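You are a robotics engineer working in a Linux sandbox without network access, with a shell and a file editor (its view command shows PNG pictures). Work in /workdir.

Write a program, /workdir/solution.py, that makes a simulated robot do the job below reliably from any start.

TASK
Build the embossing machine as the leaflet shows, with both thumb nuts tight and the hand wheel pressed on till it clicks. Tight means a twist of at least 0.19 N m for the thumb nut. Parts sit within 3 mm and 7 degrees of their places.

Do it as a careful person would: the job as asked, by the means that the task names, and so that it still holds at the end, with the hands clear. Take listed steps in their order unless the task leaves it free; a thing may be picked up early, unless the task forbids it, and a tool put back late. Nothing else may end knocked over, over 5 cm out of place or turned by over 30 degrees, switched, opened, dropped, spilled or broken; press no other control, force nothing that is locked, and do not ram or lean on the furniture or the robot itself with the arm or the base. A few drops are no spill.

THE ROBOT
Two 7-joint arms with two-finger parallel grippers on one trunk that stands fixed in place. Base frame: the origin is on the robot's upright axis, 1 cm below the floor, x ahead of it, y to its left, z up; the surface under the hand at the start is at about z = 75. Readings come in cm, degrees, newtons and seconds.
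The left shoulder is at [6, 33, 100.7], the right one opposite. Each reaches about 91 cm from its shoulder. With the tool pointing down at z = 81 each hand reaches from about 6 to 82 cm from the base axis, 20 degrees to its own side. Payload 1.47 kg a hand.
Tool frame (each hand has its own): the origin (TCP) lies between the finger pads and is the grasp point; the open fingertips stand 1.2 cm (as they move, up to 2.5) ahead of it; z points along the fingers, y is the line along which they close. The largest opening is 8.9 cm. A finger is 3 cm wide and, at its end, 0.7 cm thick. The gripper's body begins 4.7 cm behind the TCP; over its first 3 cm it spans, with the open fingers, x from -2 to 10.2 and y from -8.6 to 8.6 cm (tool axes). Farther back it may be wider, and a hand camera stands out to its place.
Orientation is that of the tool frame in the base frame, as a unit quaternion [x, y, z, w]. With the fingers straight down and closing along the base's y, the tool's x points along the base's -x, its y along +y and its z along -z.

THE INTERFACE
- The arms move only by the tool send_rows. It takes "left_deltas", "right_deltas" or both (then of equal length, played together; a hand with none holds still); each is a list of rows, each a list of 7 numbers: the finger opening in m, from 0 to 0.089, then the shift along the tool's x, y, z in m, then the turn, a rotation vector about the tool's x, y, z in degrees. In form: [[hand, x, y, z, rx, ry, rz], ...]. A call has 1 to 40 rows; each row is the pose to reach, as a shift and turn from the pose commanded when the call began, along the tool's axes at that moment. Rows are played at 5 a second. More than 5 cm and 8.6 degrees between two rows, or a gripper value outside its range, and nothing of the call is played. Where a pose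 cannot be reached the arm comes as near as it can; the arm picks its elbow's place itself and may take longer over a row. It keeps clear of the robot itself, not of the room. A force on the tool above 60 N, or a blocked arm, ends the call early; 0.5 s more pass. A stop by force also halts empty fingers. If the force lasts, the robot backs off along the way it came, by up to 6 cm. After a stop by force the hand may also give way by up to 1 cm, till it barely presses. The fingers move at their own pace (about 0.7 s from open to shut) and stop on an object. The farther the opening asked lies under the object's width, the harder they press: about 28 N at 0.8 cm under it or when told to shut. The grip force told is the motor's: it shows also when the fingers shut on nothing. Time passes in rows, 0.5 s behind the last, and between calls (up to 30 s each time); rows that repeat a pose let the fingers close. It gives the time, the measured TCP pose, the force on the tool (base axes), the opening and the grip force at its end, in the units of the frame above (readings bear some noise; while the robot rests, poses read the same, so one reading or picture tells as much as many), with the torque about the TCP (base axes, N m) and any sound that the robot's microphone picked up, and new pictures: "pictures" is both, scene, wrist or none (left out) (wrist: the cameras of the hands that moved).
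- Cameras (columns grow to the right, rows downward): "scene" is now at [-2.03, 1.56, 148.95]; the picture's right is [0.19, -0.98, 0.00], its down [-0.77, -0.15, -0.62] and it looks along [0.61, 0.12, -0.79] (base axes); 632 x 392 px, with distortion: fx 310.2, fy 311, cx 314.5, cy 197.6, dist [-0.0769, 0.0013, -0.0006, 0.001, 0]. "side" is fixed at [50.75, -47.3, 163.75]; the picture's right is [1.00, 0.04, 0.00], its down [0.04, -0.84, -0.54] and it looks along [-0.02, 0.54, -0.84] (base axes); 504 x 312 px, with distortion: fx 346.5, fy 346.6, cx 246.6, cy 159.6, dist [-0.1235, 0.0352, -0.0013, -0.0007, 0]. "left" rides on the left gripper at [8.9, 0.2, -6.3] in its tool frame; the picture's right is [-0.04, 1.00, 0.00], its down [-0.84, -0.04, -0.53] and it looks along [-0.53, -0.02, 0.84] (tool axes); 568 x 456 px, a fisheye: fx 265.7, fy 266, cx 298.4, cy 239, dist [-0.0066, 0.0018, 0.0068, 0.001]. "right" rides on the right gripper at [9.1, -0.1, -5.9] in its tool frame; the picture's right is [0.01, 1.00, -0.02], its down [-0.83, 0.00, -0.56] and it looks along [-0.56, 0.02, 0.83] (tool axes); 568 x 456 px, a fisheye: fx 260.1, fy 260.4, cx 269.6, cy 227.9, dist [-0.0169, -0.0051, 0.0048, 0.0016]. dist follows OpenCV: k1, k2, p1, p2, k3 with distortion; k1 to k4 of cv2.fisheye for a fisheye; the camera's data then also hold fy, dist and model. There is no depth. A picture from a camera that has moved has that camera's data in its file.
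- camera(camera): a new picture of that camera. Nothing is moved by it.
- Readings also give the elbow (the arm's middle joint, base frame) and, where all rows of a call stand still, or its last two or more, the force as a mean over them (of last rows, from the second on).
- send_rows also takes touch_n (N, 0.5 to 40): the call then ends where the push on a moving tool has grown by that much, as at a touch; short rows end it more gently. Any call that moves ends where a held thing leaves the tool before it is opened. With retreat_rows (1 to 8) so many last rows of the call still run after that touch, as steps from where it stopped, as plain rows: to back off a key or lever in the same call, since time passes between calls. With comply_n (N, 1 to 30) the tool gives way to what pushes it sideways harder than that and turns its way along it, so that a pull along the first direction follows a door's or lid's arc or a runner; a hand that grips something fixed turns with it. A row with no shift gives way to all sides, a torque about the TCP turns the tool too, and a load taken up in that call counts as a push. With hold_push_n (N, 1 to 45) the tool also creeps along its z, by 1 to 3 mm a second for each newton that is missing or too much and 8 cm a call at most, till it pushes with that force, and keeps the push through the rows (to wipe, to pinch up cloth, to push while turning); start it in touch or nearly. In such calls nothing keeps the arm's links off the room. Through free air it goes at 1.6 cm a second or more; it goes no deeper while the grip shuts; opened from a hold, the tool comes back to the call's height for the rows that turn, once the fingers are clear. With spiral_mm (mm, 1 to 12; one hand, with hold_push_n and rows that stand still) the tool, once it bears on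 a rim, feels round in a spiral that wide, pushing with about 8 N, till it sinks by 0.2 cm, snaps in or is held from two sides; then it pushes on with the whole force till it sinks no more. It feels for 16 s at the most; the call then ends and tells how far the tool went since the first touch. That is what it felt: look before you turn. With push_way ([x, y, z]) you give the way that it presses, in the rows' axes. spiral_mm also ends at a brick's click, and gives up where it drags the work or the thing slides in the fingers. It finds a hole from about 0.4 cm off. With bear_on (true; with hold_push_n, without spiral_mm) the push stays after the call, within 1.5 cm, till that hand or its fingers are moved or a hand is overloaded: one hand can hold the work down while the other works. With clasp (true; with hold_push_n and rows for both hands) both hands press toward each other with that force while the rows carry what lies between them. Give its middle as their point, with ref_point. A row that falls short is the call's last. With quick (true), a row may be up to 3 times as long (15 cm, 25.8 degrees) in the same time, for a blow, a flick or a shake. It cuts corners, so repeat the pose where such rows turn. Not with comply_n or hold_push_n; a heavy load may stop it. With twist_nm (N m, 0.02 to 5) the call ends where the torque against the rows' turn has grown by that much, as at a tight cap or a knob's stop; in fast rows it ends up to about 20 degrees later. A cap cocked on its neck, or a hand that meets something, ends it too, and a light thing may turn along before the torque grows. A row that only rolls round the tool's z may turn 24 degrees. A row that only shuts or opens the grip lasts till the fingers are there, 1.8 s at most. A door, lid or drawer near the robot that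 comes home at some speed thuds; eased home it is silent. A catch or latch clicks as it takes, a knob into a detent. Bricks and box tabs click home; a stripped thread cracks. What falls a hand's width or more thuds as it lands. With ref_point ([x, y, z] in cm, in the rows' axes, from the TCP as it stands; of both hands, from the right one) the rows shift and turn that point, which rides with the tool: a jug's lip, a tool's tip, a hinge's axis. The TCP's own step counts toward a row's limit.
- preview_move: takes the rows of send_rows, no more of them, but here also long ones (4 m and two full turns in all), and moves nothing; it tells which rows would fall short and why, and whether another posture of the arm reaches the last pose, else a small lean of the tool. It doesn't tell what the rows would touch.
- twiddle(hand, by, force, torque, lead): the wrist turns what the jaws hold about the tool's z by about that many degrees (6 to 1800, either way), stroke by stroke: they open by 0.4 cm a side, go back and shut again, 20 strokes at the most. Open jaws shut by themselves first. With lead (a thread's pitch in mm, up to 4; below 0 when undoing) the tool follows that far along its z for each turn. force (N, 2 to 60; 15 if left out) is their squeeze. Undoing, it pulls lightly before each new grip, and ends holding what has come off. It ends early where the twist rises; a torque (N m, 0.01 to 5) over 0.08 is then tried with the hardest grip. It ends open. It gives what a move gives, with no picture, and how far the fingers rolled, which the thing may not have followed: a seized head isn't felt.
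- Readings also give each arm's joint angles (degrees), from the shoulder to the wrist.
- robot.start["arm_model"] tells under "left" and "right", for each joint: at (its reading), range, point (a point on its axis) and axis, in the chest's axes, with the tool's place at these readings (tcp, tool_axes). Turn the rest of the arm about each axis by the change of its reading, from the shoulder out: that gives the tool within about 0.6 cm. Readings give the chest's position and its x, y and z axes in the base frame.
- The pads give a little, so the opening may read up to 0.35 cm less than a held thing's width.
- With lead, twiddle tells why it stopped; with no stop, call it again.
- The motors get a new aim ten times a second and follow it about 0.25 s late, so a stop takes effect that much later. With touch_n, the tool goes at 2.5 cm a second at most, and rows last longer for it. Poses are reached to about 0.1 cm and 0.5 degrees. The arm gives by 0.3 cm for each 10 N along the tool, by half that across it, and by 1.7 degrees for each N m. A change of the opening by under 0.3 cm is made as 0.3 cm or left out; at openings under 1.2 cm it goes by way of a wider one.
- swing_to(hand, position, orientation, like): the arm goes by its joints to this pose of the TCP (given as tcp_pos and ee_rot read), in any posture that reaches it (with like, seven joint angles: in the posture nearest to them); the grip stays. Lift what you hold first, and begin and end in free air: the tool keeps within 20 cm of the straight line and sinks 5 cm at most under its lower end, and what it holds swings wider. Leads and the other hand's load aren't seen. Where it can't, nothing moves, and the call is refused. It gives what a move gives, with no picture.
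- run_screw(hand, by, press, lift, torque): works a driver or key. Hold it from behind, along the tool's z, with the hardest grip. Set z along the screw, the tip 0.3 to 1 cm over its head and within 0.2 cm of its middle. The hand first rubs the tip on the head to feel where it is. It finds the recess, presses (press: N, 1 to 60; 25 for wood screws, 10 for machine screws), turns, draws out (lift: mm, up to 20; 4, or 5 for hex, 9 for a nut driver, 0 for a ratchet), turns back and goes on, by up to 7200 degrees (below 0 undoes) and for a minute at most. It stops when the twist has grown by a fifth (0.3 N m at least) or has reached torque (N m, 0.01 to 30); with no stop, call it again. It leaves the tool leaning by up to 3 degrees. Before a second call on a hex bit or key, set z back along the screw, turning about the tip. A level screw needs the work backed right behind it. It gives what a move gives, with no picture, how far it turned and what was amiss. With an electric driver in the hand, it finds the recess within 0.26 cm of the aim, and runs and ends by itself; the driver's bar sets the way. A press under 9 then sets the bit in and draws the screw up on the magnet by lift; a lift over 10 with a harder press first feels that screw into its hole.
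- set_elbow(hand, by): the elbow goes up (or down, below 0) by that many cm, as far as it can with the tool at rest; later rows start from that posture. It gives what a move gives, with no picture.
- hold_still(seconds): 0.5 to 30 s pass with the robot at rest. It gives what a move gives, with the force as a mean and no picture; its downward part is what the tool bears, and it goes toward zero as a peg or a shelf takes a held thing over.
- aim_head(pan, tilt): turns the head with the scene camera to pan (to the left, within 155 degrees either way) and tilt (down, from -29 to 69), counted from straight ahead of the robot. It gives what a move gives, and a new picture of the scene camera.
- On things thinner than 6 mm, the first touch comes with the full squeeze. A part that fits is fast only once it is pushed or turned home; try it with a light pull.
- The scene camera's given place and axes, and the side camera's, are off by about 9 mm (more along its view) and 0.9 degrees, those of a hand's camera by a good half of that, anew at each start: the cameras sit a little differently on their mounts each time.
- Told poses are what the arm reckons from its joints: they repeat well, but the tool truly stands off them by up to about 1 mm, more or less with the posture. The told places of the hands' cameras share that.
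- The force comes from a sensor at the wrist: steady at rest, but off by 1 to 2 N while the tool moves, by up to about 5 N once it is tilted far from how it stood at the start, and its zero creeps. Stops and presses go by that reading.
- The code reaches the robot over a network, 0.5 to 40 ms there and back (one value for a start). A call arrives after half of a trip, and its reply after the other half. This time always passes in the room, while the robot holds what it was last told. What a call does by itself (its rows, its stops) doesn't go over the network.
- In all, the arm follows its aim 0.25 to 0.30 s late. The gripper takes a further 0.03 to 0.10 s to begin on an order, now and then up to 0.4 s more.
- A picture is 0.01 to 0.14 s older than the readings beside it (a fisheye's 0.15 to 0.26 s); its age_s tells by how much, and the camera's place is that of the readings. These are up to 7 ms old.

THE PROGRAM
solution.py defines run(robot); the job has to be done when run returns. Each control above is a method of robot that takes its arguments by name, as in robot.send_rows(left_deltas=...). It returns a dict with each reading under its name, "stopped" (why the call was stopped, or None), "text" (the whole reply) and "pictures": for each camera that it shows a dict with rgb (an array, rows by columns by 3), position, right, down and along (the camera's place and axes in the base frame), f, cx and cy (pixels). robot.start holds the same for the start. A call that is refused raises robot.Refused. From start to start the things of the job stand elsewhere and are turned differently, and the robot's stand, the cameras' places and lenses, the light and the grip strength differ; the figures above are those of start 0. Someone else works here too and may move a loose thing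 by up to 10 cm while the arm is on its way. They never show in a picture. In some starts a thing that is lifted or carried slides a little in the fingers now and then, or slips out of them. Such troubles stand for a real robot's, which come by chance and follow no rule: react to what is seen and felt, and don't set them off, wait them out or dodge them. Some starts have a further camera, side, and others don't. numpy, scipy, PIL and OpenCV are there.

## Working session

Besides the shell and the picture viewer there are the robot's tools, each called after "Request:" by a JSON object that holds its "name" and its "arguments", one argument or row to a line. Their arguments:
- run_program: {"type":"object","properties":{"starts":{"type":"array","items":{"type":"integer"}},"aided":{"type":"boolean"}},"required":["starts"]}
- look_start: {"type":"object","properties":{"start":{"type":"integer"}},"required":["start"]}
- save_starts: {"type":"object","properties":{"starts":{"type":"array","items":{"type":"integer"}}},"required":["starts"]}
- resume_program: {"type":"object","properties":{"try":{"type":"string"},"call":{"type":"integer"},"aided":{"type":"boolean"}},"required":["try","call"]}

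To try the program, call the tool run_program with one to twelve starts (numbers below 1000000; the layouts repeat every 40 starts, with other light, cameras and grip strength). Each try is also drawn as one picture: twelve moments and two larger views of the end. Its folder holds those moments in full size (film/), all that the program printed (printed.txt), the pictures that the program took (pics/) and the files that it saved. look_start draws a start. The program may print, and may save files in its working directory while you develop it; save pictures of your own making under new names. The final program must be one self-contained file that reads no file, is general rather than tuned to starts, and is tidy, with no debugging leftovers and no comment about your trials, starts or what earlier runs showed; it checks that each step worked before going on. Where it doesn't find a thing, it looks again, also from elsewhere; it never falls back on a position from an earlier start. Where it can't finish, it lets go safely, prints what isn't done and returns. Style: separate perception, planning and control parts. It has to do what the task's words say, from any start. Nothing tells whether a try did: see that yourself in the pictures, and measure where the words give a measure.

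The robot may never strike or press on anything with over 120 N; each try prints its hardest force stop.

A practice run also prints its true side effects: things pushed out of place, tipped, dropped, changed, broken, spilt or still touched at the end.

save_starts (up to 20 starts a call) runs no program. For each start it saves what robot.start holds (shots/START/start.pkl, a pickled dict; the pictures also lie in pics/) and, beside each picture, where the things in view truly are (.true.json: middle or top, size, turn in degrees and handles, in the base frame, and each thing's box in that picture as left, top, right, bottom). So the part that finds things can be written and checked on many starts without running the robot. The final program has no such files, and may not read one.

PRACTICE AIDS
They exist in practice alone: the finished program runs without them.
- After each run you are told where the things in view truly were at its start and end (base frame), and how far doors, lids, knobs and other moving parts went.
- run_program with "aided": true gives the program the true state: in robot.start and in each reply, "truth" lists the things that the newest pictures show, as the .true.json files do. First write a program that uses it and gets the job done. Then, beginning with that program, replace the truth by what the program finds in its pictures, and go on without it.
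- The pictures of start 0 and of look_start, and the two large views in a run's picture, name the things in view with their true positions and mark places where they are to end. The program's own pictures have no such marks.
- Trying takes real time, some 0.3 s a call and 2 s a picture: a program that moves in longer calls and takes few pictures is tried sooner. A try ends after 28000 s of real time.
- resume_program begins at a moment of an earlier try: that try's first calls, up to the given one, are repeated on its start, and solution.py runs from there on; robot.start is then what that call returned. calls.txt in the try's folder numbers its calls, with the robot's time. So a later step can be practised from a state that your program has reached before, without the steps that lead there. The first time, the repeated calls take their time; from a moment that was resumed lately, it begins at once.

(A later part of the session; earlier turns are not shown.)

Request:
{"name": "run_program", "arguments": {
  "starts": [86,87,88,89,90,91,93,95,96,125],
  "aided": true
}}

```text
start 86: the program ran to its end; ended at 1489 s after 826 calls; force stops 0; side effects: none; picture: runs/049_start86/film.png
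truly, at the start (base frame, cm): long roller middle [45.6, 22.8, 77.2], turned 21.0 degrees; short roller middle [51.2, 25.7, 77.2], turned 21.0 degrees; top bridge middle [57.6, 31.0, 77.2], turned -71.0 degrees; bearing block middle [52.3, -12.6, 76.1], turned 144.0 degrees; bearing block middle [52.2, -20.1, 76.1], turned -98.0 degrees; bearing block middle [55.1, -21.3, 76.1], turned 52.0 degrees; bearing block middle [55.3, -29.4, 76.1], turned 165.0 degrees; feed platform middle [66.6, -9.0, 76.8], turned 71.0 degrees; feed platform middle [67.1, -23.6, 77.1], turned -10.0 degrees; thumb nut middle [58.4, -22.1, 75.9], turned 99.0 degrees; thumb nut middle [59.4, -26.8, 75.9], turned -68.0 degrees; hand wheel middle [57.4, -14.4, 78.4], turned 100.0 degrees; roller board middle [52.4, 25.9, 75.7], turned -69.0 degrees; embosser frame middle [60.8, 5.7, 80.3], turned -56.0 degrees; fittings board middle [61.8, -18.9, 77.1], turned -78.0 degrees
truly, at the end (base frame, cm): long roller middle [52.0, 5.7, 79.1], turned 24.0 degrees; short roller middle [51.7, 6.3, 81.9], turned 24.0 degrees; top bridge middle [51.9, 6.0, 85.6], turned -66.0 degrees; bearing block middle [53.8, 1.7, 83.3], turned -66.0 degrees; bearing block middle [49.8, 10.6, 80.5], turned 114.0 degrees; bearing block middle [53.8, 1.7, 80.5], turned -66.0 degrees; bearing block middle [49.8, 10.6, 83.3], turned 114.0 degrees; feed platform middle [56.6, 8.2, 78.3], turned -65.0 degrees; feed platform middle [47.1, 4.0, 78.3], turned -66.0 degrees; thumb nut middle [48.2, 10.2, 85.7], turned -107.0 degrees; thumb nut middle [55.5, 2.0, 85.7], turned 14.0 degrees; hand wheel middle [55.2, -1.5, 79.1], turned 24.0 degrees
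The nut is tightened to 0.37 N m.
The nut is tightened to 0.33 N m.
The machine is built.

start 87: the program ran to its end; ended at 1425 s after 776 calls; force stops 0; side effects: none; picture: runs/049_start87/film.png
truly, at the start (base frame, cm): long roller middle [50.3, 41.3, 75.6], turned -30.0 degrees; short roller middle [56.1, 38.8, 75.6], turned -30.0 degrees; top bridge middle [58.1, 30.0, 75.1], turned 55.0 degrees; bearing block middle [48.8, -6.1, 74.0], turned -21.0 degrees; bearing block middle [58.6, -7.9, 74.5], turned 78.0 degrees; bearing block middle [52.9, -22.1, 74.5], turned -88.0 degrees; bearing block middle [58.0, -15.8, 74.5], turned 96.0 degrees; feed platform middle [62.8, -11.1, 75.5], turned -56.0 degrees; feed platform middle [69.1, -23.4, 75.2], turned 64.0 degrees; thumb nut middle [60.5, -21.6, 74.3], turned -18.0 degrees; thumb nut middle [56.7, -25.5, 74.3], turned 58.0 degrees; hand wheel middle [53.1, -12.1, 76.7], turned 109.0 degrees; embosser frame middle [54.4, 13.7, 78.6], turned -118.0 degrees; roller board middle [56.9, 38.0, 74.1], turned -120.0 degrees; fittings board middle [58.0, -16.0, 75.5], turned -71.0 degrees
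truly, at the end (base frame, cm): long roller middle [52.4, 11.8, 77.4], turned -35.0 degrees; short roller middle [52.8, 12.4, 80.2], turned -35.0 degrees; top bridge middle [52.6, 12.0, 83.8], turned -125.0 degrees; bearing block middle [55.4, 16.1, 78.8], turned 55.0 degrees; bearing block middle [49.9, 8.2, 81.6], turned -125.0 degrees; bearing block middle [55.4, 16.1, 81.6], turned 55.0 degrees; bearing block middle [49.9, 8.2, 78.8], turned -125.0 degrees; feed platform middle [48.4, 15.1, 76.6], turned 55.0 degrees; feed platform middle [56.8, 9.2, 76.6], turned 55.0 degrees; thumb nut middle [54.2, 17.3, 83.9], turned -159.0 degrees; thumb nut middle [51.0, 7.0, 83.9], turned 137.0 degrees; hand wheel middle [47.9, 5.4, 77.4], turned -27.0 degrees
The nut is tightened to 0.35 N m.
The nut is tightened to 0.39 N m.
The machine is built.

start 88: the program ran to its end; ended at 1510 s after 812 calls; force stops 0; side effects: none; picture: runs/049_start88/film.png
truly, at the start (base frame, cm): long roller middle [59.2, 32.7, 77.1], turned 11.0 degrees; short roller middle [65.2, 34.5, 77.1], turned 11.0 degrees; top bridge middle [72.2, 33.2, 77.0], turned -73.0 degrees; bearing block middle [60.2, -16.3, 75.4], turned 120.0 degrees; bearing block middle [66.5, -10.7, 76.0], turned -37.0 degrees; bearing block middle [69.0, -23.0, 76.0], turned 109.0 degrees; bearing block middle [69.9, -26.7, 76.0], turned 143.0 degrees; feed platform middle [75.8, -7.4, 76.7], turned -27.0 degrees; feed platform middle [82.4, -16.8, 77.0], turned -120.0 degrees; thumb nut middle [70.9, -20.0, 75.8], turned -138.0 degrees; thumb nut middle [76.5, -26.3, 75.8], turned -81.0 degrees; hand wheel middle [70.0, -14.4, 78.2], turned 113.0 degrees; embosser frame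 middle [67.2, 5.2, 80.2], turned -59.0 degrees; roller board middle [66.4, 34.5, 75.6], turned -79.0 degrees
truly, at the end (base frame, cm): long roller middle [60.7, 4.3, 78.9], turned -42.0 degrees; short roller middle [61.2, 4.8, 81.7], turned -41.0 degrees; top bridge middle [61.0, 4.5, 85.4], turned 49.0 degrees; bearing block middle [57.8, 0.9, 83.2], turned -132.0 degrees; bearing block middle [57.8, 1.0, 80.3], turned -132.0 degrees; bearing block middle [64.3, 8.3, 83.2], turned 48.0 degrees; bearing block middle [64.3, 8.3, 80.3], turned 47.0 degrees; feed platform middle [64.9, 1.1, 78.1], turned 48.0 degrees; feed platform middle [57.1, 8.0, 78.1], turned -132.0 degrees; thumb nut middle [63.2, 9.6, 85.5], turned -144.0 degrees; thumb nut middle [58.8, -0.4, 85.5], turned -135.0 degrees; hand wheel middle [55.5, -1.7, 78.9], turned -41.0 degrees
The nut is tightened to 0.32 N m.
The nut is tightened to 0.34 N m.
The machine is built.

start 89: the program ran to its end; ended at 1859 s after 941 calls; force stops 0; side effects: none; picture: runs/049_start89/film.png
truly, at the start (base frame, cm): long roller middle [50.2, 30.9, 76.4], turned -135.0 degrees; short roller middle [54.5, 36.3, 76.4], turned -135.0 degrees; top bridge middle [61.9, 40.5, 76.4], turned -34.0 degrees; bearing block middle [55.7, -9.6, 75.2], turned -10.0 degrees; bearing block middle [64.2, -15.4, 75.2], turned 163.0 degrees; bearing block middle [62.6, -25.6, 75.2], turned -72.0 degrees; bearing block middle [52.5, -25.9, 75.2], turned 150.0 degrees; feed platform middle [69.8, -12.4, 76.3], turned -75.0 degrees; feed platform middle [69.4, -23.7, 76.3], turned 140.0 degrees; thumb nut middle [58.4, -18.2, 75.0], turned 7.0 degrees; thumb nut middle [59.3, -23.2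, 75.0], turned -82.0 degrees; hand wheel middle [61.6, -11.3, 77.6], turned 82.0 degrees; embosser frame middle [64.4, 8.2, 79.8], turned -58.0 degrees; roller board middle [55.3, 36.8, 74.8], turned -45.0 degrees; fittings board middle [64.4, -17.6, 76.3], turned -98.0 degrees
truly, at the end (base frame, cm): long roller middle [53.3, 6.8, 78.4], turned -174.0 degrees; short roller middle [53.3, 7.6, 81.5], turned -174.0 degrees; top bridge middle [53.4, 7.2, 85.5], turned 96.0 degrees; bearing block middle [52.8, 12.7, 80.0], turned 96.0 degrees; bearing block middle [53.8, 2.1, 83.1], turned -84.0 degrees; bearing block middle [52.8, 12.7, 83.1], turned 96.0 degrees; bearing block middle [53.8, 2.0, 80.0], turned -84.0 degrees; feed platform middle [47.6, 6.7, 77.6], turned 96.0 degrees; feed platform middle [59.0, 7.9, 77.6], turned 96.0 degrees; thumb nut middle [55.7, 1.8, 85.6], turned 83.0 degrees; thumb nut middle [50.9, 12.8, 85.6], turned -54.0 degrees; hand wheel middle [54.2, -1.8, 78.4], turned -175.0 degrees; roller board middle [55.3, 36.9, 74.8], turned -45.0 degrees
The nut is tightened to 0.33 N m.
The nut is tightened to 0.33 N m.
rear feed platform: the part has shifted too far in the fingers
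front feed platform: the platform is not where it was
The machine is built.

start 90: the program ran to its end; ended at 1905 s after 960 calls; force stops 1, the hardest at 60 N; side effects: none; picture: runs/049_start90/film.png
truly, at the start (base frame, cm): long roller middle [60.3, 34.3, 77.0], turned 179.0 degrees; short roller middle [67.2, 35.0, 77.0], turned 179.0 degrees; top bridge middle [75.3, 36.3, 76.9], turned -96.0 degrees; bearing block middle [68.3, -8.1, 75.8], turned 141.0 degrees; bearing block middle [67.3, -17.9, 75.8], turned -64.0 degrees; bearing block middle [69.6, -22.1, 75.8], turned -150.0 degrees; bearing block middle [68.2, -26.6, 75.8], turned 130.0 degrees; feed platform middle [79.8, -9.4, 76.9], turned -70.0 degrees; feed platform middle [84.0, -21.0, 76.9], turned 42.0 degrees; thumb nut middle [74.3, -23.0, 75.6], turned -140.0 degrees; thumb nut middle [79.7, -17.2, 75.6], turned -120.0 degrees; hand wheel middle [72.9, -12.0, 78.2], turned 99.0 degrees; embosser frame middle [72.5, 10.4, 80.4], turned -78.0 degrees; roller board middle [68.1, 34.7, 75.3], turned -91.0 degrees
truly, at the end (base frame, cm): long roller middle [62.3, 9.7, 79.0], turned 150.0 degrees; short roller middle [62.7, 10.4, 82.1], turned 151.0 degrees; top bridge middle [62.6, 10.0, 86.2], turned -119.0 degrees; bearing block middle [65.2, 14.8, 83.7], turned 61.0 degrees; bearing block middle [60.0, 5.5, 80.6], turned -119.0 degrees; feed platform middle [57.5, 13.0, 78.2], turned -119.0 degrees; feed platform middle [67.5, 7.3, 78.2], turned -119.0 degrees; thumb nut middle [63.8, 16.0, 86.3], turned 178.0 degrees; thumb nut middle [61.3, 4.2, 86.3], turned -115.0 degrees; hand wheel middle [58.0, 2.1, 79.0], turned -29.0 degrees
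The nut is tightened to 0.35 N m.
thumb nut at the wheel end: the fingers met something on their way to the nut
The nut is tightened to 0.35 N m.
The machine is built.

start 91: the program ran to its end; ended at 1530 s after 797 calls; force stops 0; side effects: none; picture: runs/049_start91/film.png
truly, at the start (base frame, cm): long roller middle [65.6, 27.6, 76.1], turned 166.0 degrees; short roller middle [72.5, 26.7, 76.1], turned 166.0 degrees; top bridge middle [77.3, 21.1, 76.0], turned -99.0 degrees; bearing block middle [63.2, -18.2, 74.9], turned 69.0 degrees; bearing block middle [76.4, -22.9, 74.9], turned -156.0 degrees; bearing block middle [73.5, -28.7, 74.9], turned -132.0 degrees; bearing block middle [66.1, -31.8, 74.9], turned 0.0 degrees; feed platform middle [81.2, -16.6, 76.0], turned 77.0 degrees; feed platform middle [82.7, -29.7, 76.0], turned 101.0 degrees; thumb nut middle [71.6, -24.3, 74.7], turned 119.0 degrees; thumb nut middle [70.5, -31.9, 74.7], turned -87.0 degrees; hand wheel middle [70.1, -18.1, 77.4], turned 95.0 degrees; fittings board middle [74.3, -23.6, 76.0], turned -85.0 degrees; embosser frame middle [71.5, 3.3, 79.5], turned -101.0 degrees; roller board middle [73.3, 26.2, 74.5], turned -104.0 degrees
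truly, at the end (base frame, cm): long roller middle [66.9, 2.5, 78.1], turned 164.0 degrees; short roller middle [67.1, 3.2, 81.2], turned 164.0 degrees; top bridge middle [67.0, 2.9, 85.3], turned -106.0 degrees; bearing block middle [65.5, -2.1, 79.7], turned -107.0 degrees; bearing block middle [65.5, -2.1, 82.8], turned -105.0 degrees; bearing block middle [68.5, 8.2, 82.8], turned 73.0 degrees; bearing block middle [68.5, 8.2, 79.7], turned 73.0 degrees; feed platform middle [61.5, 4.6, 77.3], turned 74.0 degrees; feed platform middle [72.5, 1.4, 77.3], turned -106.0 degrees; thumb nut middle [66.9, 9.0, 85.4], turned 5.0 degrees; thumb nut middle [67.1, -3.0, 85.4], turned -153.0 degrees; hand wheel middle [64.5, -5.8, 78.1], turned -16.0 degrees
The nut is tightened to 0.34 N m.
The nut is tightened to 0.33 N m.
The machine is built.

start 93: the program ran to its end; ended at 2475 s after 1335 calls; force stops 0; side effects: none; picture: runs/049_start93/film.png
truly, at the start (base frame, cm): long roller middle [61.7, 10.8, 77.4], turned -165.0 degrees; short roller middle [67.9, 13.2, 77.4], turned -165.0 degrees; top bridge middle [76.9, 15.3, 77.4], turned -53.0 degrees; bearing block middle [48.4, -30.1, 76.3], turned -107.0 degrees; bearing block middle [48.1, -36.9, 76.3], turned -160.0 degrees; bearing block middle [46.4, -43.2, 76.3], turned 172.0 degrees; bearing block middle [58.7, -42.5, 76.3], turned 34.0 degrees; feed platform middle [63.4, -34.9, 77.3], turned -56.0 degrees; feed platform middle [64.1, -46.4, 77.3], turned 85.0 degrees; thumb nut middle [53.7, -44.5, 76.0], turned -112.0 degrees; thumb nut middle [47.9, -47.0, 76.0], turned 120.0 degrees; hand wheel middle [54.3, -34.3, 78.6], turned 83.0 degrees; fittings board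 middle [57.2, -40.3, 77.3], turned -97.0 degrees
truly, at the end (base frame, cm): long roller middle [62.9, -17.9, 82.3], turned -170.0 degrees; short roller middle [62.7, -17.3, 79.3], turned 11.0 degrees; top bridge middle [62.8, -17.5, 86.2], turned -79.0 degrees; bearing block middle [63.8, -22.6, 80.8], turned -79.0 degrees; bearing block middle [61.8, -12.4, 80.8], turned 101.0 degrees; bearing block middle [63.7, -22.4, 83.8], turned -80.0 degrees; bearing block middle [61.8, -12.4, 83.8], turned 101.0 degrees; feed platform middle [57.4, -18.4, 78.5], turned -79.0 degrees; feed platform middle [68.2, -16.4, 78.5], turned 101.0 degrees; thumb nut middle [60.1, -12.4, 86.3], turned -153.0 degrees; thumb nut middle [65.5, -22.6, 86.3], turned 159.0 degrees; hand wheel middle [58.6, -2.9, 76.9], turned 31.0 degrees; fittings board middle [57.2, -40.3, 77.3], turned -97.0 degrees
The nut is tightened to 0.34 N m.
The nut is tightened to 0.36 N m.
front feed platform: the right arm did not arrive: stopped in row 5 (right hand): the held thing left the tool; the commanded pose is now the measured one
hand wheel: the hand wheel does not go in
hand wheel: the hand wheel does not go in
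hand wheel: the hand wheel does not go in
hand wheel: the hand wheel does not go in
drawing the machine back: the frame has been moved
Not done: hand wheel

start 95: the program ran to its end; ended at 1562 s after 828 calls; force stops 0; side effects: none; picture: runs/049_start95/film.png
truly, at the start (base frame, cm): long roller middle [71.1, 8.0, 77.3], turned -39.0 degrees; short roller middle [76.3, 4.8, 77.3], turned -39.0 degrees; top bridge middle [82.7, -1.8, 77.3], turned 44.0 degrees; bearing block middle [54.6, -44.6, 76.3], turned -105.0 degrees; bearing block middle [57.8, -37.7, 75.7], turned 101.0 degrees; bearing block middle [74.5, -53.7, 75.7], turned -20.0 degrees; bearing block middle [62.2, -54.8, 76.3], turned -56.0 degrees; feed platform middle [69.3, -48.3, 77.2], turned -58.0 degrees; feed platform middle [68.6, -59.3, 77.2], turned 73.0 degrees; thumb nut middle [57.8, -54.5, 76.1], turned 21.0 degrees; thumb nut middle [54.6, -58.4, 76.1], turned 79.0 degrees; hand wheel middle [61.4, -46.0, 78.5], turned 76.0 degrees; fittings board middle [63.3, -51.9, 77.2], turned -104.0 degrees
truly, at the end (base frame, cm): long roller middle [63.0, -11.7, 79.1], turned -11.0 degrees; short roller middle [63.1, -11.0, 81.9], turned 169.0 degrees; top bridge middle [63.1, -11.4, 85.5], turned 78.0 degrees; bearing block middle [64.0, -6.5, 80.5], turned 79.0 degrees; bearing block middle [62.1, -15.8, 83.3], turned -102.0 degrees; bearing block middle [62.2, -15.8, 80.5], turned -101.0 degrees; bearing block middle [64.0, -6.5, 83.3], turned 79.0 degrees; feed platform middle [68.0, -12.2, 78.4], turned 78.0 degrees; feed platform middle [58.1, -10.2, 78.4], turned 78.0 degrees; thumb nut middle [63.6, -16.6, 85.6], turned -177.0 degrees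; thumb nut middle [62.5, -6.0, 85.6], turned 112.0 degrees; hand wheel middle [61.5, -19.2, 79.1], turned -10.0 degrees
The nut is tightened to 0.34 N m.
The nut is tightened to 0.37 N m.
The machine is built.

start 96: the program ran to its end; ended at 1365 s after 742 calls; force stops 0; side effects: none; picture: runs/049_start96/film.png
truly, at the start (base frame, cm): long roller middle [62.9, 25.9, 76.3], turned -35.0 degrees; short roller middle [68.6, 22.8, 76.3], turned -35.0 degrees; top bridge middle [71.3, 14.3, 76.1], turned 44.0 degrees; bearing block middle [52.1, -22.5, 75.2], turned -59.0 degrees; bearing block middle [48.5, -29.0, 75.2], turned 50.0 degrees; bearing block middle [55.7, -39.1, 75.2], turned 128.0 degrees; bearing block middle [68.3, -37.2, 75.2], turned 42.0 degrees; feed platform middle [65.2, -28.2, 76.3], turned -74.0 degrees; feed platform middle [63.6, -39.0, 76.3], turned 92.0 degrees; thumb nut middle [59.0, -33.4, 75.0], turned 51.0 degrees; thumb nut middle [49.6, -35.5, 75.0], turned -35.0 degrees; hand wheel middle [55.3, -26.8, 77.5], turned 82.0 degrees; fittings board middle [58.0, -32.7, 76.3], turned -98.0 degrees; embosser frame middle [64.2, -4.6, 79.5], turned -116.0 degrees; roller board middle [69.4, 21.9, 74.8], turned -125.0 degrees
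truly, at the end (base frame, cm): long roller middle [62.9, -5.9, 78.2], turned -25.0 degrees; short roller middle [63.2, -5.3, 81.2], turned -25.0 degrees; top bridge middle [63.2, -5.6, 85.0], turned -115.0 degrees; bearing block middle [65.3, -0.9, 79.7], turned 65.0 degrees; bearing block middle [61.0, -10.1, 79.7], turned -115.0 degrees; bearing block middle [65.3, -0.9, 82.6], turned 64.0 degrees; bearing block middle [61.0, -10.1, 82.6], turned -115.0 degrees; feed platform middle [58.2, -3.2, 77.5], turned 64.0 degrees; feed platform middle [68.0, -7.9, 77.5], turned 64.0 degrees; thumb nut middle [62.4, -11.2, 85.1], turned 135.0 degrees; thumb nut middle [63.9, 0.0, 85.1], turned -86.0 degrees; hand wheel middle [59.5, -13.3, 78.2], turned 155.0 degrees
The nut is tightened to 0.36 N m.
The nut is tightened to 0.35 N m.
The machine is built.

start 125: the program ran to its end; ended at 1293 s after 706 calls; force stops 0; side effects: none; picture: runs/049_start125/film.png
truly, at the start (base frame, cm): long roller middle [42.8, 43.2, 76.8], turned -1.0 degrees; short roller middle [49.0, 43.9, 76.8], turned -1.0 degrees; top bridge middle [58.5, 37.4, 76.3], turned -104.0 degrees; bearing block middle [55.9, -2.2, 75.7], turned 54.0 degrees; bearing block middle [51.4, -9.8, 75.1], turned -17.0 degrees; bearing block middle [55.5, -9.3, 75.7], turned 159.0 degrees; bearing block middle [56.2, -14.3, 75.7], turned 91.0 degrees; feed platform middle [72.1, -2.3, 76.7], turned -88.0 degrees; feed platform middle [76.8, -17.5, 76.4], turned -63.0 degrees; thumb nut middle [66.7, -9.3, 75.5], turned -77.0 degrees; thumb nut middle [63.3, -15.5, 75.5], turned -32.0 degrees; hand wheel middle [61.8, -3.1, 77.9], turned 87.0 degrees; embosser frame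 middle [54.9, 18.9, 79.8], turned -24.0 degrees; fittings board middle [64.9, -8.4, 76.7], turned -93.0 degrees; roller board middle [50.0, 43.6, 75.3], turned -91.0 degrees
truly, at the end (base frame, cm): long roller middle [49.5, 10.1, 78.5], turned 28.0 degrees; short roller middle [49.2, 10.7, 81.3], turned 27.0 degrees; top bridge middle [49.4, 10.3, 84.9], turned 117.0 degrees; bearing block middle [51.5, 6.3, 79.9], turned -61.0 degrees; bearing block middle [47.1, 14.7, 79.9], turned 118.0 degrees; bearing block middle [47.1, 14.8, 82.7], turned 118.0 degrees; bearing block middle [51.5, 6.2, 82.7], turned -63.0 degrees; feed platform middle [53.8, 12.8, 77.8], turned 117.0 degrees; feed platform middle [44.8, 8.0, 77.8], turned -63.0 degrees; thumb nut middle [53.1, 6.6, 85.0], turned -143.0 degrees; thumb nut middle [45.6, 14.2, 85.0], turned -102.0 degrees; hand wheel middle [53.1, 3.2, 78.5], turned 28.0 degrees; roller board middle [49.9, 43.6, 75.3], turned -91.0 degrees
The nut is tightened to 0.38 N m.
The nut is tightened to 0.33 N m.
The machine is built.
```

```bash
cd /workdir && ls && ls runs | tail -30 && wc -l src/*.py && cat dev/lg.sh && cat src/d_finding.py
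```

```text
dev
pics
runs
shots
solution.py
src
start0
044_start67
044_start68
044_start69
044_start70
044_start71
044_start72
044_start73
045_start67
046_start71
047_start71
048_start74
048_start75
048_start76
048_start77
048_start80
048_start81
048_start82
048_start83
048_start84
048_start85
049_start125
049_start86
049_start87
049_start88
049_start89
049_start90
049_start91
049_start93
049_start95
049_start96
   206 src/a_geometry.py
   150 src/b_shapes.py
   285 src/c_vision.py
   370 src/d_finding.py
   195 src/e_reach.py
   348 src/f_plans.py
   159 src/g_arm.py
   205 src/h_bench.py
   523 src/i_job.py
  2441 total
#!/bin/bash
# dev/lg.sh run from to [regex] [width]
awk -v a=$2 -v b=$3 '/^#/{n=substr($1,2)+0} n>=a && n<=b' /workdir/runs/$1/log.txt | grep -E "${4:-.}" | sed -E 's/  */ /g; s/ t=[0-9.None]*//; s/send_rows //; s/n=0 \{.camera[^}]*\} //; s/\[.taken.\]//; s/ M=\[[^]]*\]//; s/: the force on the tool changed by as much as was asked.*/ touch/; s/; the commanded.*//; s/ \{\}//; s/true-est/e/' | cut -c1-${5:-200}
MOUNT_SPREADS = [0.4, 0.4, 0.8, 0.25, 0.25, 0.25]
SHAKE_SPREADS = [0.02, 0.02, 0.02, 0.05, 0.05, 0.05]
LEVEL = [2, 2, 0, 0, 0, 10]
FREE = [1, 1, 1, 8, 8, 8]
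FRAME_CLEAR, FRAME_SEEN, PART_SEEN, PART_GONE, BOARD_SEEN, LOAD_SEEN = 0.55, 0.36, 0.33, 0.25, 0.22, 0.2


def mount_from_pads(views):
    """A first estimate of how far a hand's camera sits off its told place, from where it shows the finger pads."""
    shifts = grid(1.5, 0.125, np.arange(-2.2, 2.3, 0.2))
    scores = match_scores([(view, view.pads) for view in views],
                          shifts @ (inv(views[0].tool) @ views[0].pose)[:3, :3].T, 0.18)
    return views[0].mount_error @ shift(*-shifts[(scores - 0.02 * norm(shifts, axis=1)).argmax()])


def calibrate(frame, views_by_hand):
    """Fits the frame, its scale and the mounts of the hands' cameras together, and corrects the views."""
    listed = [(hand, view) for hand, views in enumerate(views_by_hand) for view in views]

    def split(values):
        steps = [from_step(step) for step in values[1:].reshape(-1, 6)]
        return Body("frame", frame.pose @ steps[0], frame.scale + values[0]), steps[1:], steps[-len(listed):]

    def sightings(values):
        body, mounts, shakes = split(values)
        pairs = []
        for (hand, view), shake in zip(listed, shakes):
            lens, told = view.pose @ inv(mounts[hand]), inv(view.told)
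            pairs += [(view, body.at(lens @ shake @ told @ body.pose)), (view, view.pads.at(lens @ told @ view.tool))]
        return pairs

    spreads = [0.1, 2, 2, 2, 0, 0, 9] + MOUNT_SPREADS * len(views_by_hand) + SHAKE_SPREADS * len(listed)
    guess = np.concatenate([np.zeros(7), *(to_step(views[0].mount_error) for views in views_by_hand), np.zeros(6 * len(listed))])
    values, support = fit_edges(sightings, spreads, (12, 9, 6, 4, 3, 2, 2), first_guess=guess)
    frame, mounts, _ = split(values)
    for hand, view in listed:
        view.correct(mounts[hand])
    return frame, support


def colour_spots(views, colour, size, centre, extent, count, screens=()):
    """The places on the level of the centre where a patch of that colour and size stands out most."""
    places = centre + grid(extent, size / 5)
    side = round(np.sqrt(len(places)))
    total, seen_by = np.zeros((side, side)), np.zeros((side, side))
    for view in views:
        shown = view.shows(places, view.screens(screens)).reshape(side, side).astype(float)
        tint = view.tint(view.pixels(places), colour).reshape(side, side)
        tint = shown * (tint - (np.median(tint[shown > 0]) if shown.any() else 0))
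        inner, outer = (ndimage.gaussian_filter(tint, sigma) / (ndimage.gaussian_filter(shown, sigma) + 1e-3)
                        for sigma in (1.3, 4.0))
        total += shown * (inner - 0.6 * outer)
        seen_by += shown
    value = total / (seen_by + 0.3)
    peaks = np.flatnonzero((value == ndimage.maximum_filter(value, 7)) & (value > 0.05))
    return places[peaks[np.argsort(-value.ravel()[peaks])[:count]]]


def spun(kind, place, scale, yaws, rest=np.eye(4)):
    return [Body(kind, shift(*place) @ turn("z", yaw) @ rest, scale) for yaw in yaws]


def share_in_sight(body, view, screens):
    """The share of the body's outline that lies in the view and behind none of the screens."""
    return len(view.outline(body, screens)[0]) / max(len(body.shape.edges_seen(carry(inv(body.placement), view.eye))), 1)


def merit_of(body, support, views, screens):
    """How surely, up to 1, the views show the body there: by its edges, its colour, and how much of it is in sight."""
    shares = sorted(share_in_sight(body, view, screens) for view in views)
    return support * min(1.0, np.mean(shares[-2:]) / 0.75) * likeness(body, views, screens)


def has_left(part, views, screens):
    """Whether the part's edges are missing in the latest of the views that should show them."""
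    clear = [view for view in views if norm(part.middle - view.eye) < 32 and share_in_sight(part, view, screens) > 0.5]
    return bool(clear) and refine(part, clear[-1:], [0.15, 0.15, 0, 0, 0, 2], (3, 2), screens)[1] < PART_GONE


def best_fit(bodies, views, spreads, reaches=(5, 3, 2, 2), screens=()):
    """The best of some guesses after each was moved onto its edges, and how well it matches (up to 1)."""
    fits = [refine(body, views, spreads, reaches, screens) for body in bodies]
    return max(((body, merit_of(body, support, views, screens)) for body, support in fits),
               key=lambda fit: fit[1], default=(None, 0.0))


def find_frame_roughly(view, level):
    """The frame as the scene camera shows it, and how well it matches."""
    guesses = []
    for spot in colour_spots([view], "purple", 14, np.array([65, 0, level + DECK]), 45, 3):
        guesses += best_few(sweep(spun("frame", spot - (0, 0, DECK), 1.0, range(-180, 0, 10)), [view], grid(5, 0.5), 0.7))
    return best_fit(guesses, [view], LEVEL)


def find_frame_near(frame, views):
    """The frame, roughly, as a hand's camera shows it near the place where it is thought to be."""
    guesses = spun("frame", frame.pose[:3, 3], frame.scale, range(-180, 0, 5))
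    return best_few(sweep(guesses, views, grid(12, 0.5, (-1.6, -0.8, 0, 0.8)), 0.7))[0]


def align_scene(view, frame):
    """Shifts the scene camera so that it shows the frame where the hands' cameras found it."""
    shown = best_fit(best_few(sweep([frame], [view], grid(4, 0.4), 0.5)), [view], [2, 2, 0, 0, 0, 1])[0]
    view.correct(inv(view.told) @ shift(*(frame.middle - shown.middle)) @ view.pose)


def find_boards(view, frame):
    """The two dark boards on which the kit is laid out, and how well the poorer one matches."""
    fits = {"roller board": [], "fittings board": []}
    for spot in colour_spots([view], "dark", 16, frame.pose[:3, 3], 42, 6):
        for kind, found in fits.items():
            guesses = sweep(spun(kind, spot, frame.scale, range(-180, 0, 6)), [view], grid(7, 0.5), 0.7, [frame])
            found.append(best_fit(best_few(guesses), [view], LEVEL, screens=[frame]))
    pairs = [(a, b) for a, b in itertools.product(*fits.values()) if gap(a[0].pose, b[0].pose)[0] > 17]
    a, b = max(pairs, key=lambda pair: pair[0][1] + pair[1][1], default=[(None, 0.0)] * 2)
    return [a[0], b[0]], min(a[1], b[1])


def find_leaflet(views, frame):
    """The leaflet, which stands behind the kit, and how well it matches."""
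    guesses = spun("leaflet", frame.pose[:3, 3] + (30, 0, 0), 1.0, range(-135, -44, 3))
    return best_fit(best_few(sweep(guesses, views, grid(24, 0.8), 1.4), 6), views, LEVEL, (9, 5, 3, 2), [frame])


def find_table_edge(view, things):
    """A point on the table's front edge, and the direction into the table."""
    corners = np.vstack([carry(thing.placement, thing.shape.solids[0]) for thing in things])
    middle, best = np.r_[corners[:, :2].mean(0), corners[:, 2].min()], (0, None, None)
    for yaw in range(-16, 17):
        inward, along = turn("z", yaw)[:3, :2].T
        depths = ((corners - middle) @ inward).min() + np.arange(1.0, -13, -0.25)
        points = middle + depths[:, None, None] * inward + np.arange(-40, 40, 2.0)[:, None] * along
        colours = np.log(np.maximum(view.colours(view.pixels(points)), 0) + 10)
        steps = np.percentile(norm(colours[4:] - colours[:-4], axis=2), 35, axis=1)
        first = np.argmax(steps > 0.5 * steps.max())
        first += steps[first:first + 5].argmax()
        if steps[first] > best[0]:
            best = steps[first], middle + depths[first + 2] * inward, inward
    return best[1:]


def refit_board(board, views, screens):
    """A board fitted anew from close by, and how well it matches."""
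    guesses = spun(board.kind, board.pose[:3, 3], board.scale, heading(board.pose) + np.arange(0, 360, 90))
    guesses = best_few(sweep(guesses, views, grid(3, 0.3), 0.5, screens), 4)
    return best_fit(guesses, views, LEVEL, (8, 5, 3, 2), screens)


# How parts are looked for: the size and height of the patch of colour that they show (none, where their colour
# tells too little), how far they may lie from its middle, the pitch of the search, the step and the period of
# their yaw when upright, and the heights over the ground at which rails, cradles or a peg may carry them.
SEARCHES = {
    "platform": ((5.5, 3.7), 3.0, 0.35, 9, 180, (0,)),
    "bridge": ((7.0, 1.3), 5.4, 0.45, 6, 180, (0.1, 0.8, 1.5)),
    "wheel": ((4.0, 3.9), 2.1, 0.3, 12, 360, (0, 0.65)),
    "block": ((1.7, 1.1), 0.9, 0.15, 18, 360, (0,)),
    "nut": (None, 2.4, 0.2, 15, 15, (0,)),
    "short roller": (None, 3.0, 0.5, 8, 360, (0, 0.6)),
}


def search_kind(kind):
    """Both rollers are looked for by what they have in common."""
    return "short roller" if kind == "long roller" else kind


def settle(guesses, views, world):
    """The best fit of a resting part. It is taken to lie askew only where that matches clearly better."""
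    levelled, reaches, screens = guesses, (6, 4, 3, 2, 2), world.things()
    if guesses[0].kind.endswith("roller"):
        levelled = guesses = guesses[:3] + [guess.at(guess.pose @ turn("z", 180)) for guess in guesses[:2]]
    if guesses[0].radius < 3:
        reaches, lying = (3, 2, 2), [laid_flat(guess, world.ground(guess.middle[None])[0]) for guess in guesses]
        levelled = [flat if near(flat.pose, guess.pose, 0.35, 8) else guess for flat, guess in zip(lying, guesses)]
    level, askew = best_fit(levelled, views, LEVEL, reaches, screens), best_fit(guesses, views, FREE, reaches, screens)
    if guesses[0].kind == "bridge":
        # The plate looks the same upside down; it can lie so only where the handle has room under it.
        overturned = askew[0].at(askew[0].pose @ shift(z=BRIDGE_PLATE * world.scale) @ turn("x", 180))
        overturned, merit = best_fit([overturned], views, FREE, reaches, screens)
        if merit > askew[1] + 0.1 and (overturned.probes[:, 2] - world.ground(overturned.probes)).min() > -0.45:
            askew = overturned, merit
    return askew if askew[1] > level[1] + (0.03 if levelled == guesses else 0.12) else level


def overlap(a, b):
    """Whether two bodies claim the same room."""
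    return a.kind == b.kind and norm(a.middle - b.middle) < 0.5 * a.radius or (b.distance(a.probes) < -0.1).mean() > 0.15


def is_post(body, world):
    """Whether what looks like a block is the brass post that carries the hand wheel."""
    point = np.array([[*body.middle[:2], world.table + 3.0]])
    return body.kind == "block" and world.boards[1].distance(point)[0] < 1.0


def find_parts(kind, rests, count, views, centre, extent, world):
    """The best matches of a part round a place on the table, apart from the others, with their merits."""
    patch, stray, pitch, step, period, heights = SEARCHES[kind]
    part, others, centre = Body(kind, np.eye(4), world.scale), world.things(), np.r_[centre[:2], world.table]
    if patch:
        above = (0, 0, BOARD + patch[1])
        spots = colour_spots(views, COLOURS[kind], patch[0], centre + above, extent, 2 * count + 3, others) - above
    else:
        spots = centre + grid(max(extent - stray, 0), 2 * stray)
    candidates = []
    for tipped, rest in enumerate(rests):
        matches = []
        for spot in spots:
            shifts = grid(stray, pitch, part.scale * np.array((0,) if tipped else heights))
            shifts[:, 2] += world.ground(spot + shifts) - world.table
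            yaws = range(0, period if abs(rest[2, 2]) > 0.99 else 360, step)
            fits = sweep([part.at(set_on(part, spot, turn("z", yaw) @ rest)) for yaw in yaws], views, shifts, 1.3 * pitch,
                         others if stray < 1 else ())
            matches.append((best_few(fits), fits[0][1]))
        for guesses in best_few(matches, 2 * count + 3):
            body, merit = settle(guesses, views, world)
            candidates.append((body, 0.85 * merit if tipped else merit))
    found = []
    for body, merit in ranked(candidates):
        rivals = [world.frame, world.leaflet] + world.fitted + world.loose + [other for other, _ in found]
        if world.inside_edge(body.middle) > -2.5 and not is_post(body, world) and not any(overlap(body, other) for other in rivals):
            found.append((body, merit))
    return found[:count]


def reconcile(part, views, screens):
    """A small part where the last view shows it, turned as all show it, although they disagree a little on its place."""
    def sightings(values):
        pose = shift(*part.middle) @ from_step(values) @ shift(*-part.middle) @ part.pose
        return [(view, part.at(shift(*offset) @ pose)) for view, offset in zip(views, values[6:].reshape(-1, 3))]

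    return sightings(fit_edges(sightings, [2, 2, 0.1, 0, 0, 10] + [0.06] * 3 * len(views), (4, 3, 2, 2), screens)[0])[-1][1]


def refit_part(part, views, world):
    """A part that was seen before, fitted anew near its place, and how well it matches. A nut's turn does not show."""
    pitch, yaws = (0.15, range(-18, 19, 9)) if part.radius < 3 else (0.25, (-5, 0, 5))
    turned = [part.at(shift(*part.middle) @ turn("z", yaw) @ shift(*-part.middle) @ part.pose) for yaw in yaws]
    seen, merit = settle([part] + best_few(sweep(turned, views, grid(5 * pitch, pitch), 1.3 * pitch, world.things())), views, world)
    if part.radius < 3:
        seen = reconcile(seen, views, world.things())
    if part.kind == "nut":
        seen = seen.at(seen.pose @ turn("z", -heading(inv(part.pose) @ seen.pose)))
    return seen, merit


def review_part(part, views, world):
    """A part fitted anew from close by. A small one may prove to lie otherwise than it seemed from afar."""
    fits = [refit_part(part, views, world)]
    if part.radius < 3 and fits[0][1] < 0.55:
        fits += [refit_part(other, views, world) for other, _ in find_parts(part.kind, RESTS[part.kind], 1, views, part.middle, 1.5, world)]
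    return ranked(fits)[0]


def refit_frame(world, views, pose):
    """The frame fitted anew near a pose, and the share of its edges found."""
    frame, spreads = world.frame.at(pose), [1, 1, 0.02, 0, 0, 5]
    screens = [part.at(pose @ part.pose) for part in world.built.values()] + world.loose
    turned = [frame.at(pose @ turn("z", yaw)) for yaw in np.linspace(-6, 6, 9)]
    fits = [refine(guess, views, spreads, (4, 3, 2, 2), screens)
            for guess in [frame] + best_few(sweep(turned, views, grid(0.9, 0.1), 0.13, screens), 2)]
    fits.append(refine(frame, views, spreads, (8, 5, 3, 2, 2), screens))
    return max(fits, key=lambda fit: fit[1] - 0.1 * gap(fit[0].pose, pose)[0])


def find_moved_frame(world, views):
    """The frame wherever it has been pushed, and the share of its edges found."""
    machine = world.machine
    guesses = [machine.at(machine.pose @ turn("z", yaw)) for yaw in range(-60, 61, 4)]
    poses = [refine(guess, views, LEVEL, (14, 10, 7, 5, 3))[0].pose for guess in best_few(sweep(guesses, views, grid(12, 0.4), 0.5), 6)]
    return ranked(refit_frame(world, views, pose) for pose in poses + [machine.pose])[0]


def refit_load(load, views, screens):
    """A held part, in the tool's axes, as the views show it, and the share of its edges found.

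    It is taken to have slid along the pads, or swivelled between them, only where that matches clearly better.
    A small part that has slid far counts as not seen, since one camera can't tell its distance.
    """
    def slid(pose, step):
        return shift(z=1.5) @ from_step(step) @ shift(z=-1.5) @ pose

    def edges_shown(held):
        return len(views[0].outline(held.at(tool @ held.pose), screens)[0])

    def fit(guess, slide, swivel, reaches, doubt):
        step, support = fit_edges(lambda step: [(view, load.at(view.tool @ slid(guess, step))) for view in views],
                                  [slide, 0.02, slide, 0.1, swivel, 0.1], reaches, screens)
        seen = load.at(slid(guess, step))
        support *= min(1.0, edges_shown(seen) / max(edges_shown(load), 1))
        unsure = small and norm(seen.middle - load.middle) < 0.2 and gap(seen.pose, load.pose)[1] < 5.5
        return (load if unsure else seen, support), support - doubt

    small, tool = load.radius < 3, views[0].tool
    fits = [fit(load.pose, 0.02, 0.1, (3, 2, 2), 0.0), fit(load.pose, 0.12, 0.1, (9, 6, 4, 2, 2), 0.05 if small else 0.015),
            fit(load.pose, 0.2, 6, (12, 9, 6, 4, 3, 2, 2), 0.15 if small else 0.045)]
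    if ranked(fits)[0][1] < (0.25 if small else 0.6):
        swivelled = [load.at(tool @ slid(load.pose, (0, 0, 0, 0, angle, 0))) for angle in range(-70, 71, 5)]
        shifts = grid(1.5, 0.1)[:, [0, 2, 1]] @ tool[:3, :3].T
        fits += [fit(inv(tool) @ guess.pose, 0.1, 4, (4, 3, 2, 2), 0.15) for guess in best_few(sweep(swivelled, views, shifts, 0.13, screens))]
    seen, support = best_few(fits)[0]
    return (load, 0.0) if small and norm(seen.middle - load.middle) > 0.35 else (seen, support)


def find_seated(part, way_in, views, screens):
    """A part as the views show it in its seat or short of it, and how surely (up to 1) it is there."""
    short = best_few(sweep([part], views, np.linspace(0, 1, 15)[:, None] * way_in, 0.2, screens))[0]
    fits = []
    for guess, doubt in ((part, 0.0), (short, 0.1)):
        seen, support = refine(guess, views, [0.2, 0.2, 0.2, 3, 3, 5], screens=screens)
        merit = support * (1.0 if part.kind == "wheel" else np.sqrt(contrast(seen, views, screens)))
        fits.append(((seen, merit), merit - doubt))
    return best_few(fits)[0]


def shaft_end_merit(roller, views, screens):
    """How clearly a roller shows the longer shaft that takes the hand wheel."""
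    return refine(Body("shaft end", roller.pose, roller.scale), views, [0.01, 0.01, 0, 0, 0, 0], (2,), screens)[1]


class World:
    """What is known of the table and of the things on it."""

    def __init__(self, frame, leaflet):
        self.frame, self.leaflet = frame, leaflet
        self.table = frame.pose[2, 3]
        self.boards, self.edge = [], None
        self.loose, self.built, self.failed_grips = [], {}, []

    @property
    def scale(self):
        return self.frame.scale

    @property
    def fitted(self):
        return [part.at(self.frame.pose @ part.pose) for part in self.built.values()]

    @property
    def machine(self):
        """The frame and the parts in it as one body."""
        solids = [carry(part.placement, solid) / self.scale for part in self.built.values() for solid in part.shape.solids]
        return Body("machine", self.frame.pose, self.scale, Shape(self.frame.shape.solids + solids, 0.4))

    def things(self, but=None):
        return [thing for thing in [self.frame, self.leaflet] + self.fitted + self.boards + self.loose if thing is not but]

    def keep_loose(self, kinds):
        """Forgets the loose parts that can't be real: those of other kinds, and those in the place of a fitted one."""
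        self.loose = [part for part in self.loose
                      if part.kind in kinds and not any(overlap(part, other) for other in self.fitted if other.kind == part.kind)]

    def covered(self, part):
        """Whether a loose part stands over this one."""
        return any(other.blocks(part.middle[None], part.middle + (0, 0, 30))[0] for other in self.loose if other is not part)

    def ground(self, places):
        """The height of the table, board, deck or bridge under each place."""
        slabs = [(board, BOARD) for board in self.boards] + [(self.frame, DECK)]
        slabs += [(part, BRIDGE_PLATE) for part in self.fitted if part.kind == "bridge"]
        heights = np.full(len(places), self.table)
        for slab, thickness in slabs:
            top = slab.pose[2, 3] + self.scale * thickness
            heights[slab.distance(places * (1, 1, 0) + (0, 0, top - 0.2)) < 0] = top
        return heights

    def inside_edge(self, points):
        """How far points lie behind the table's front edge."""
        return (points - self.edge[0]) @ self.edge[1]
```

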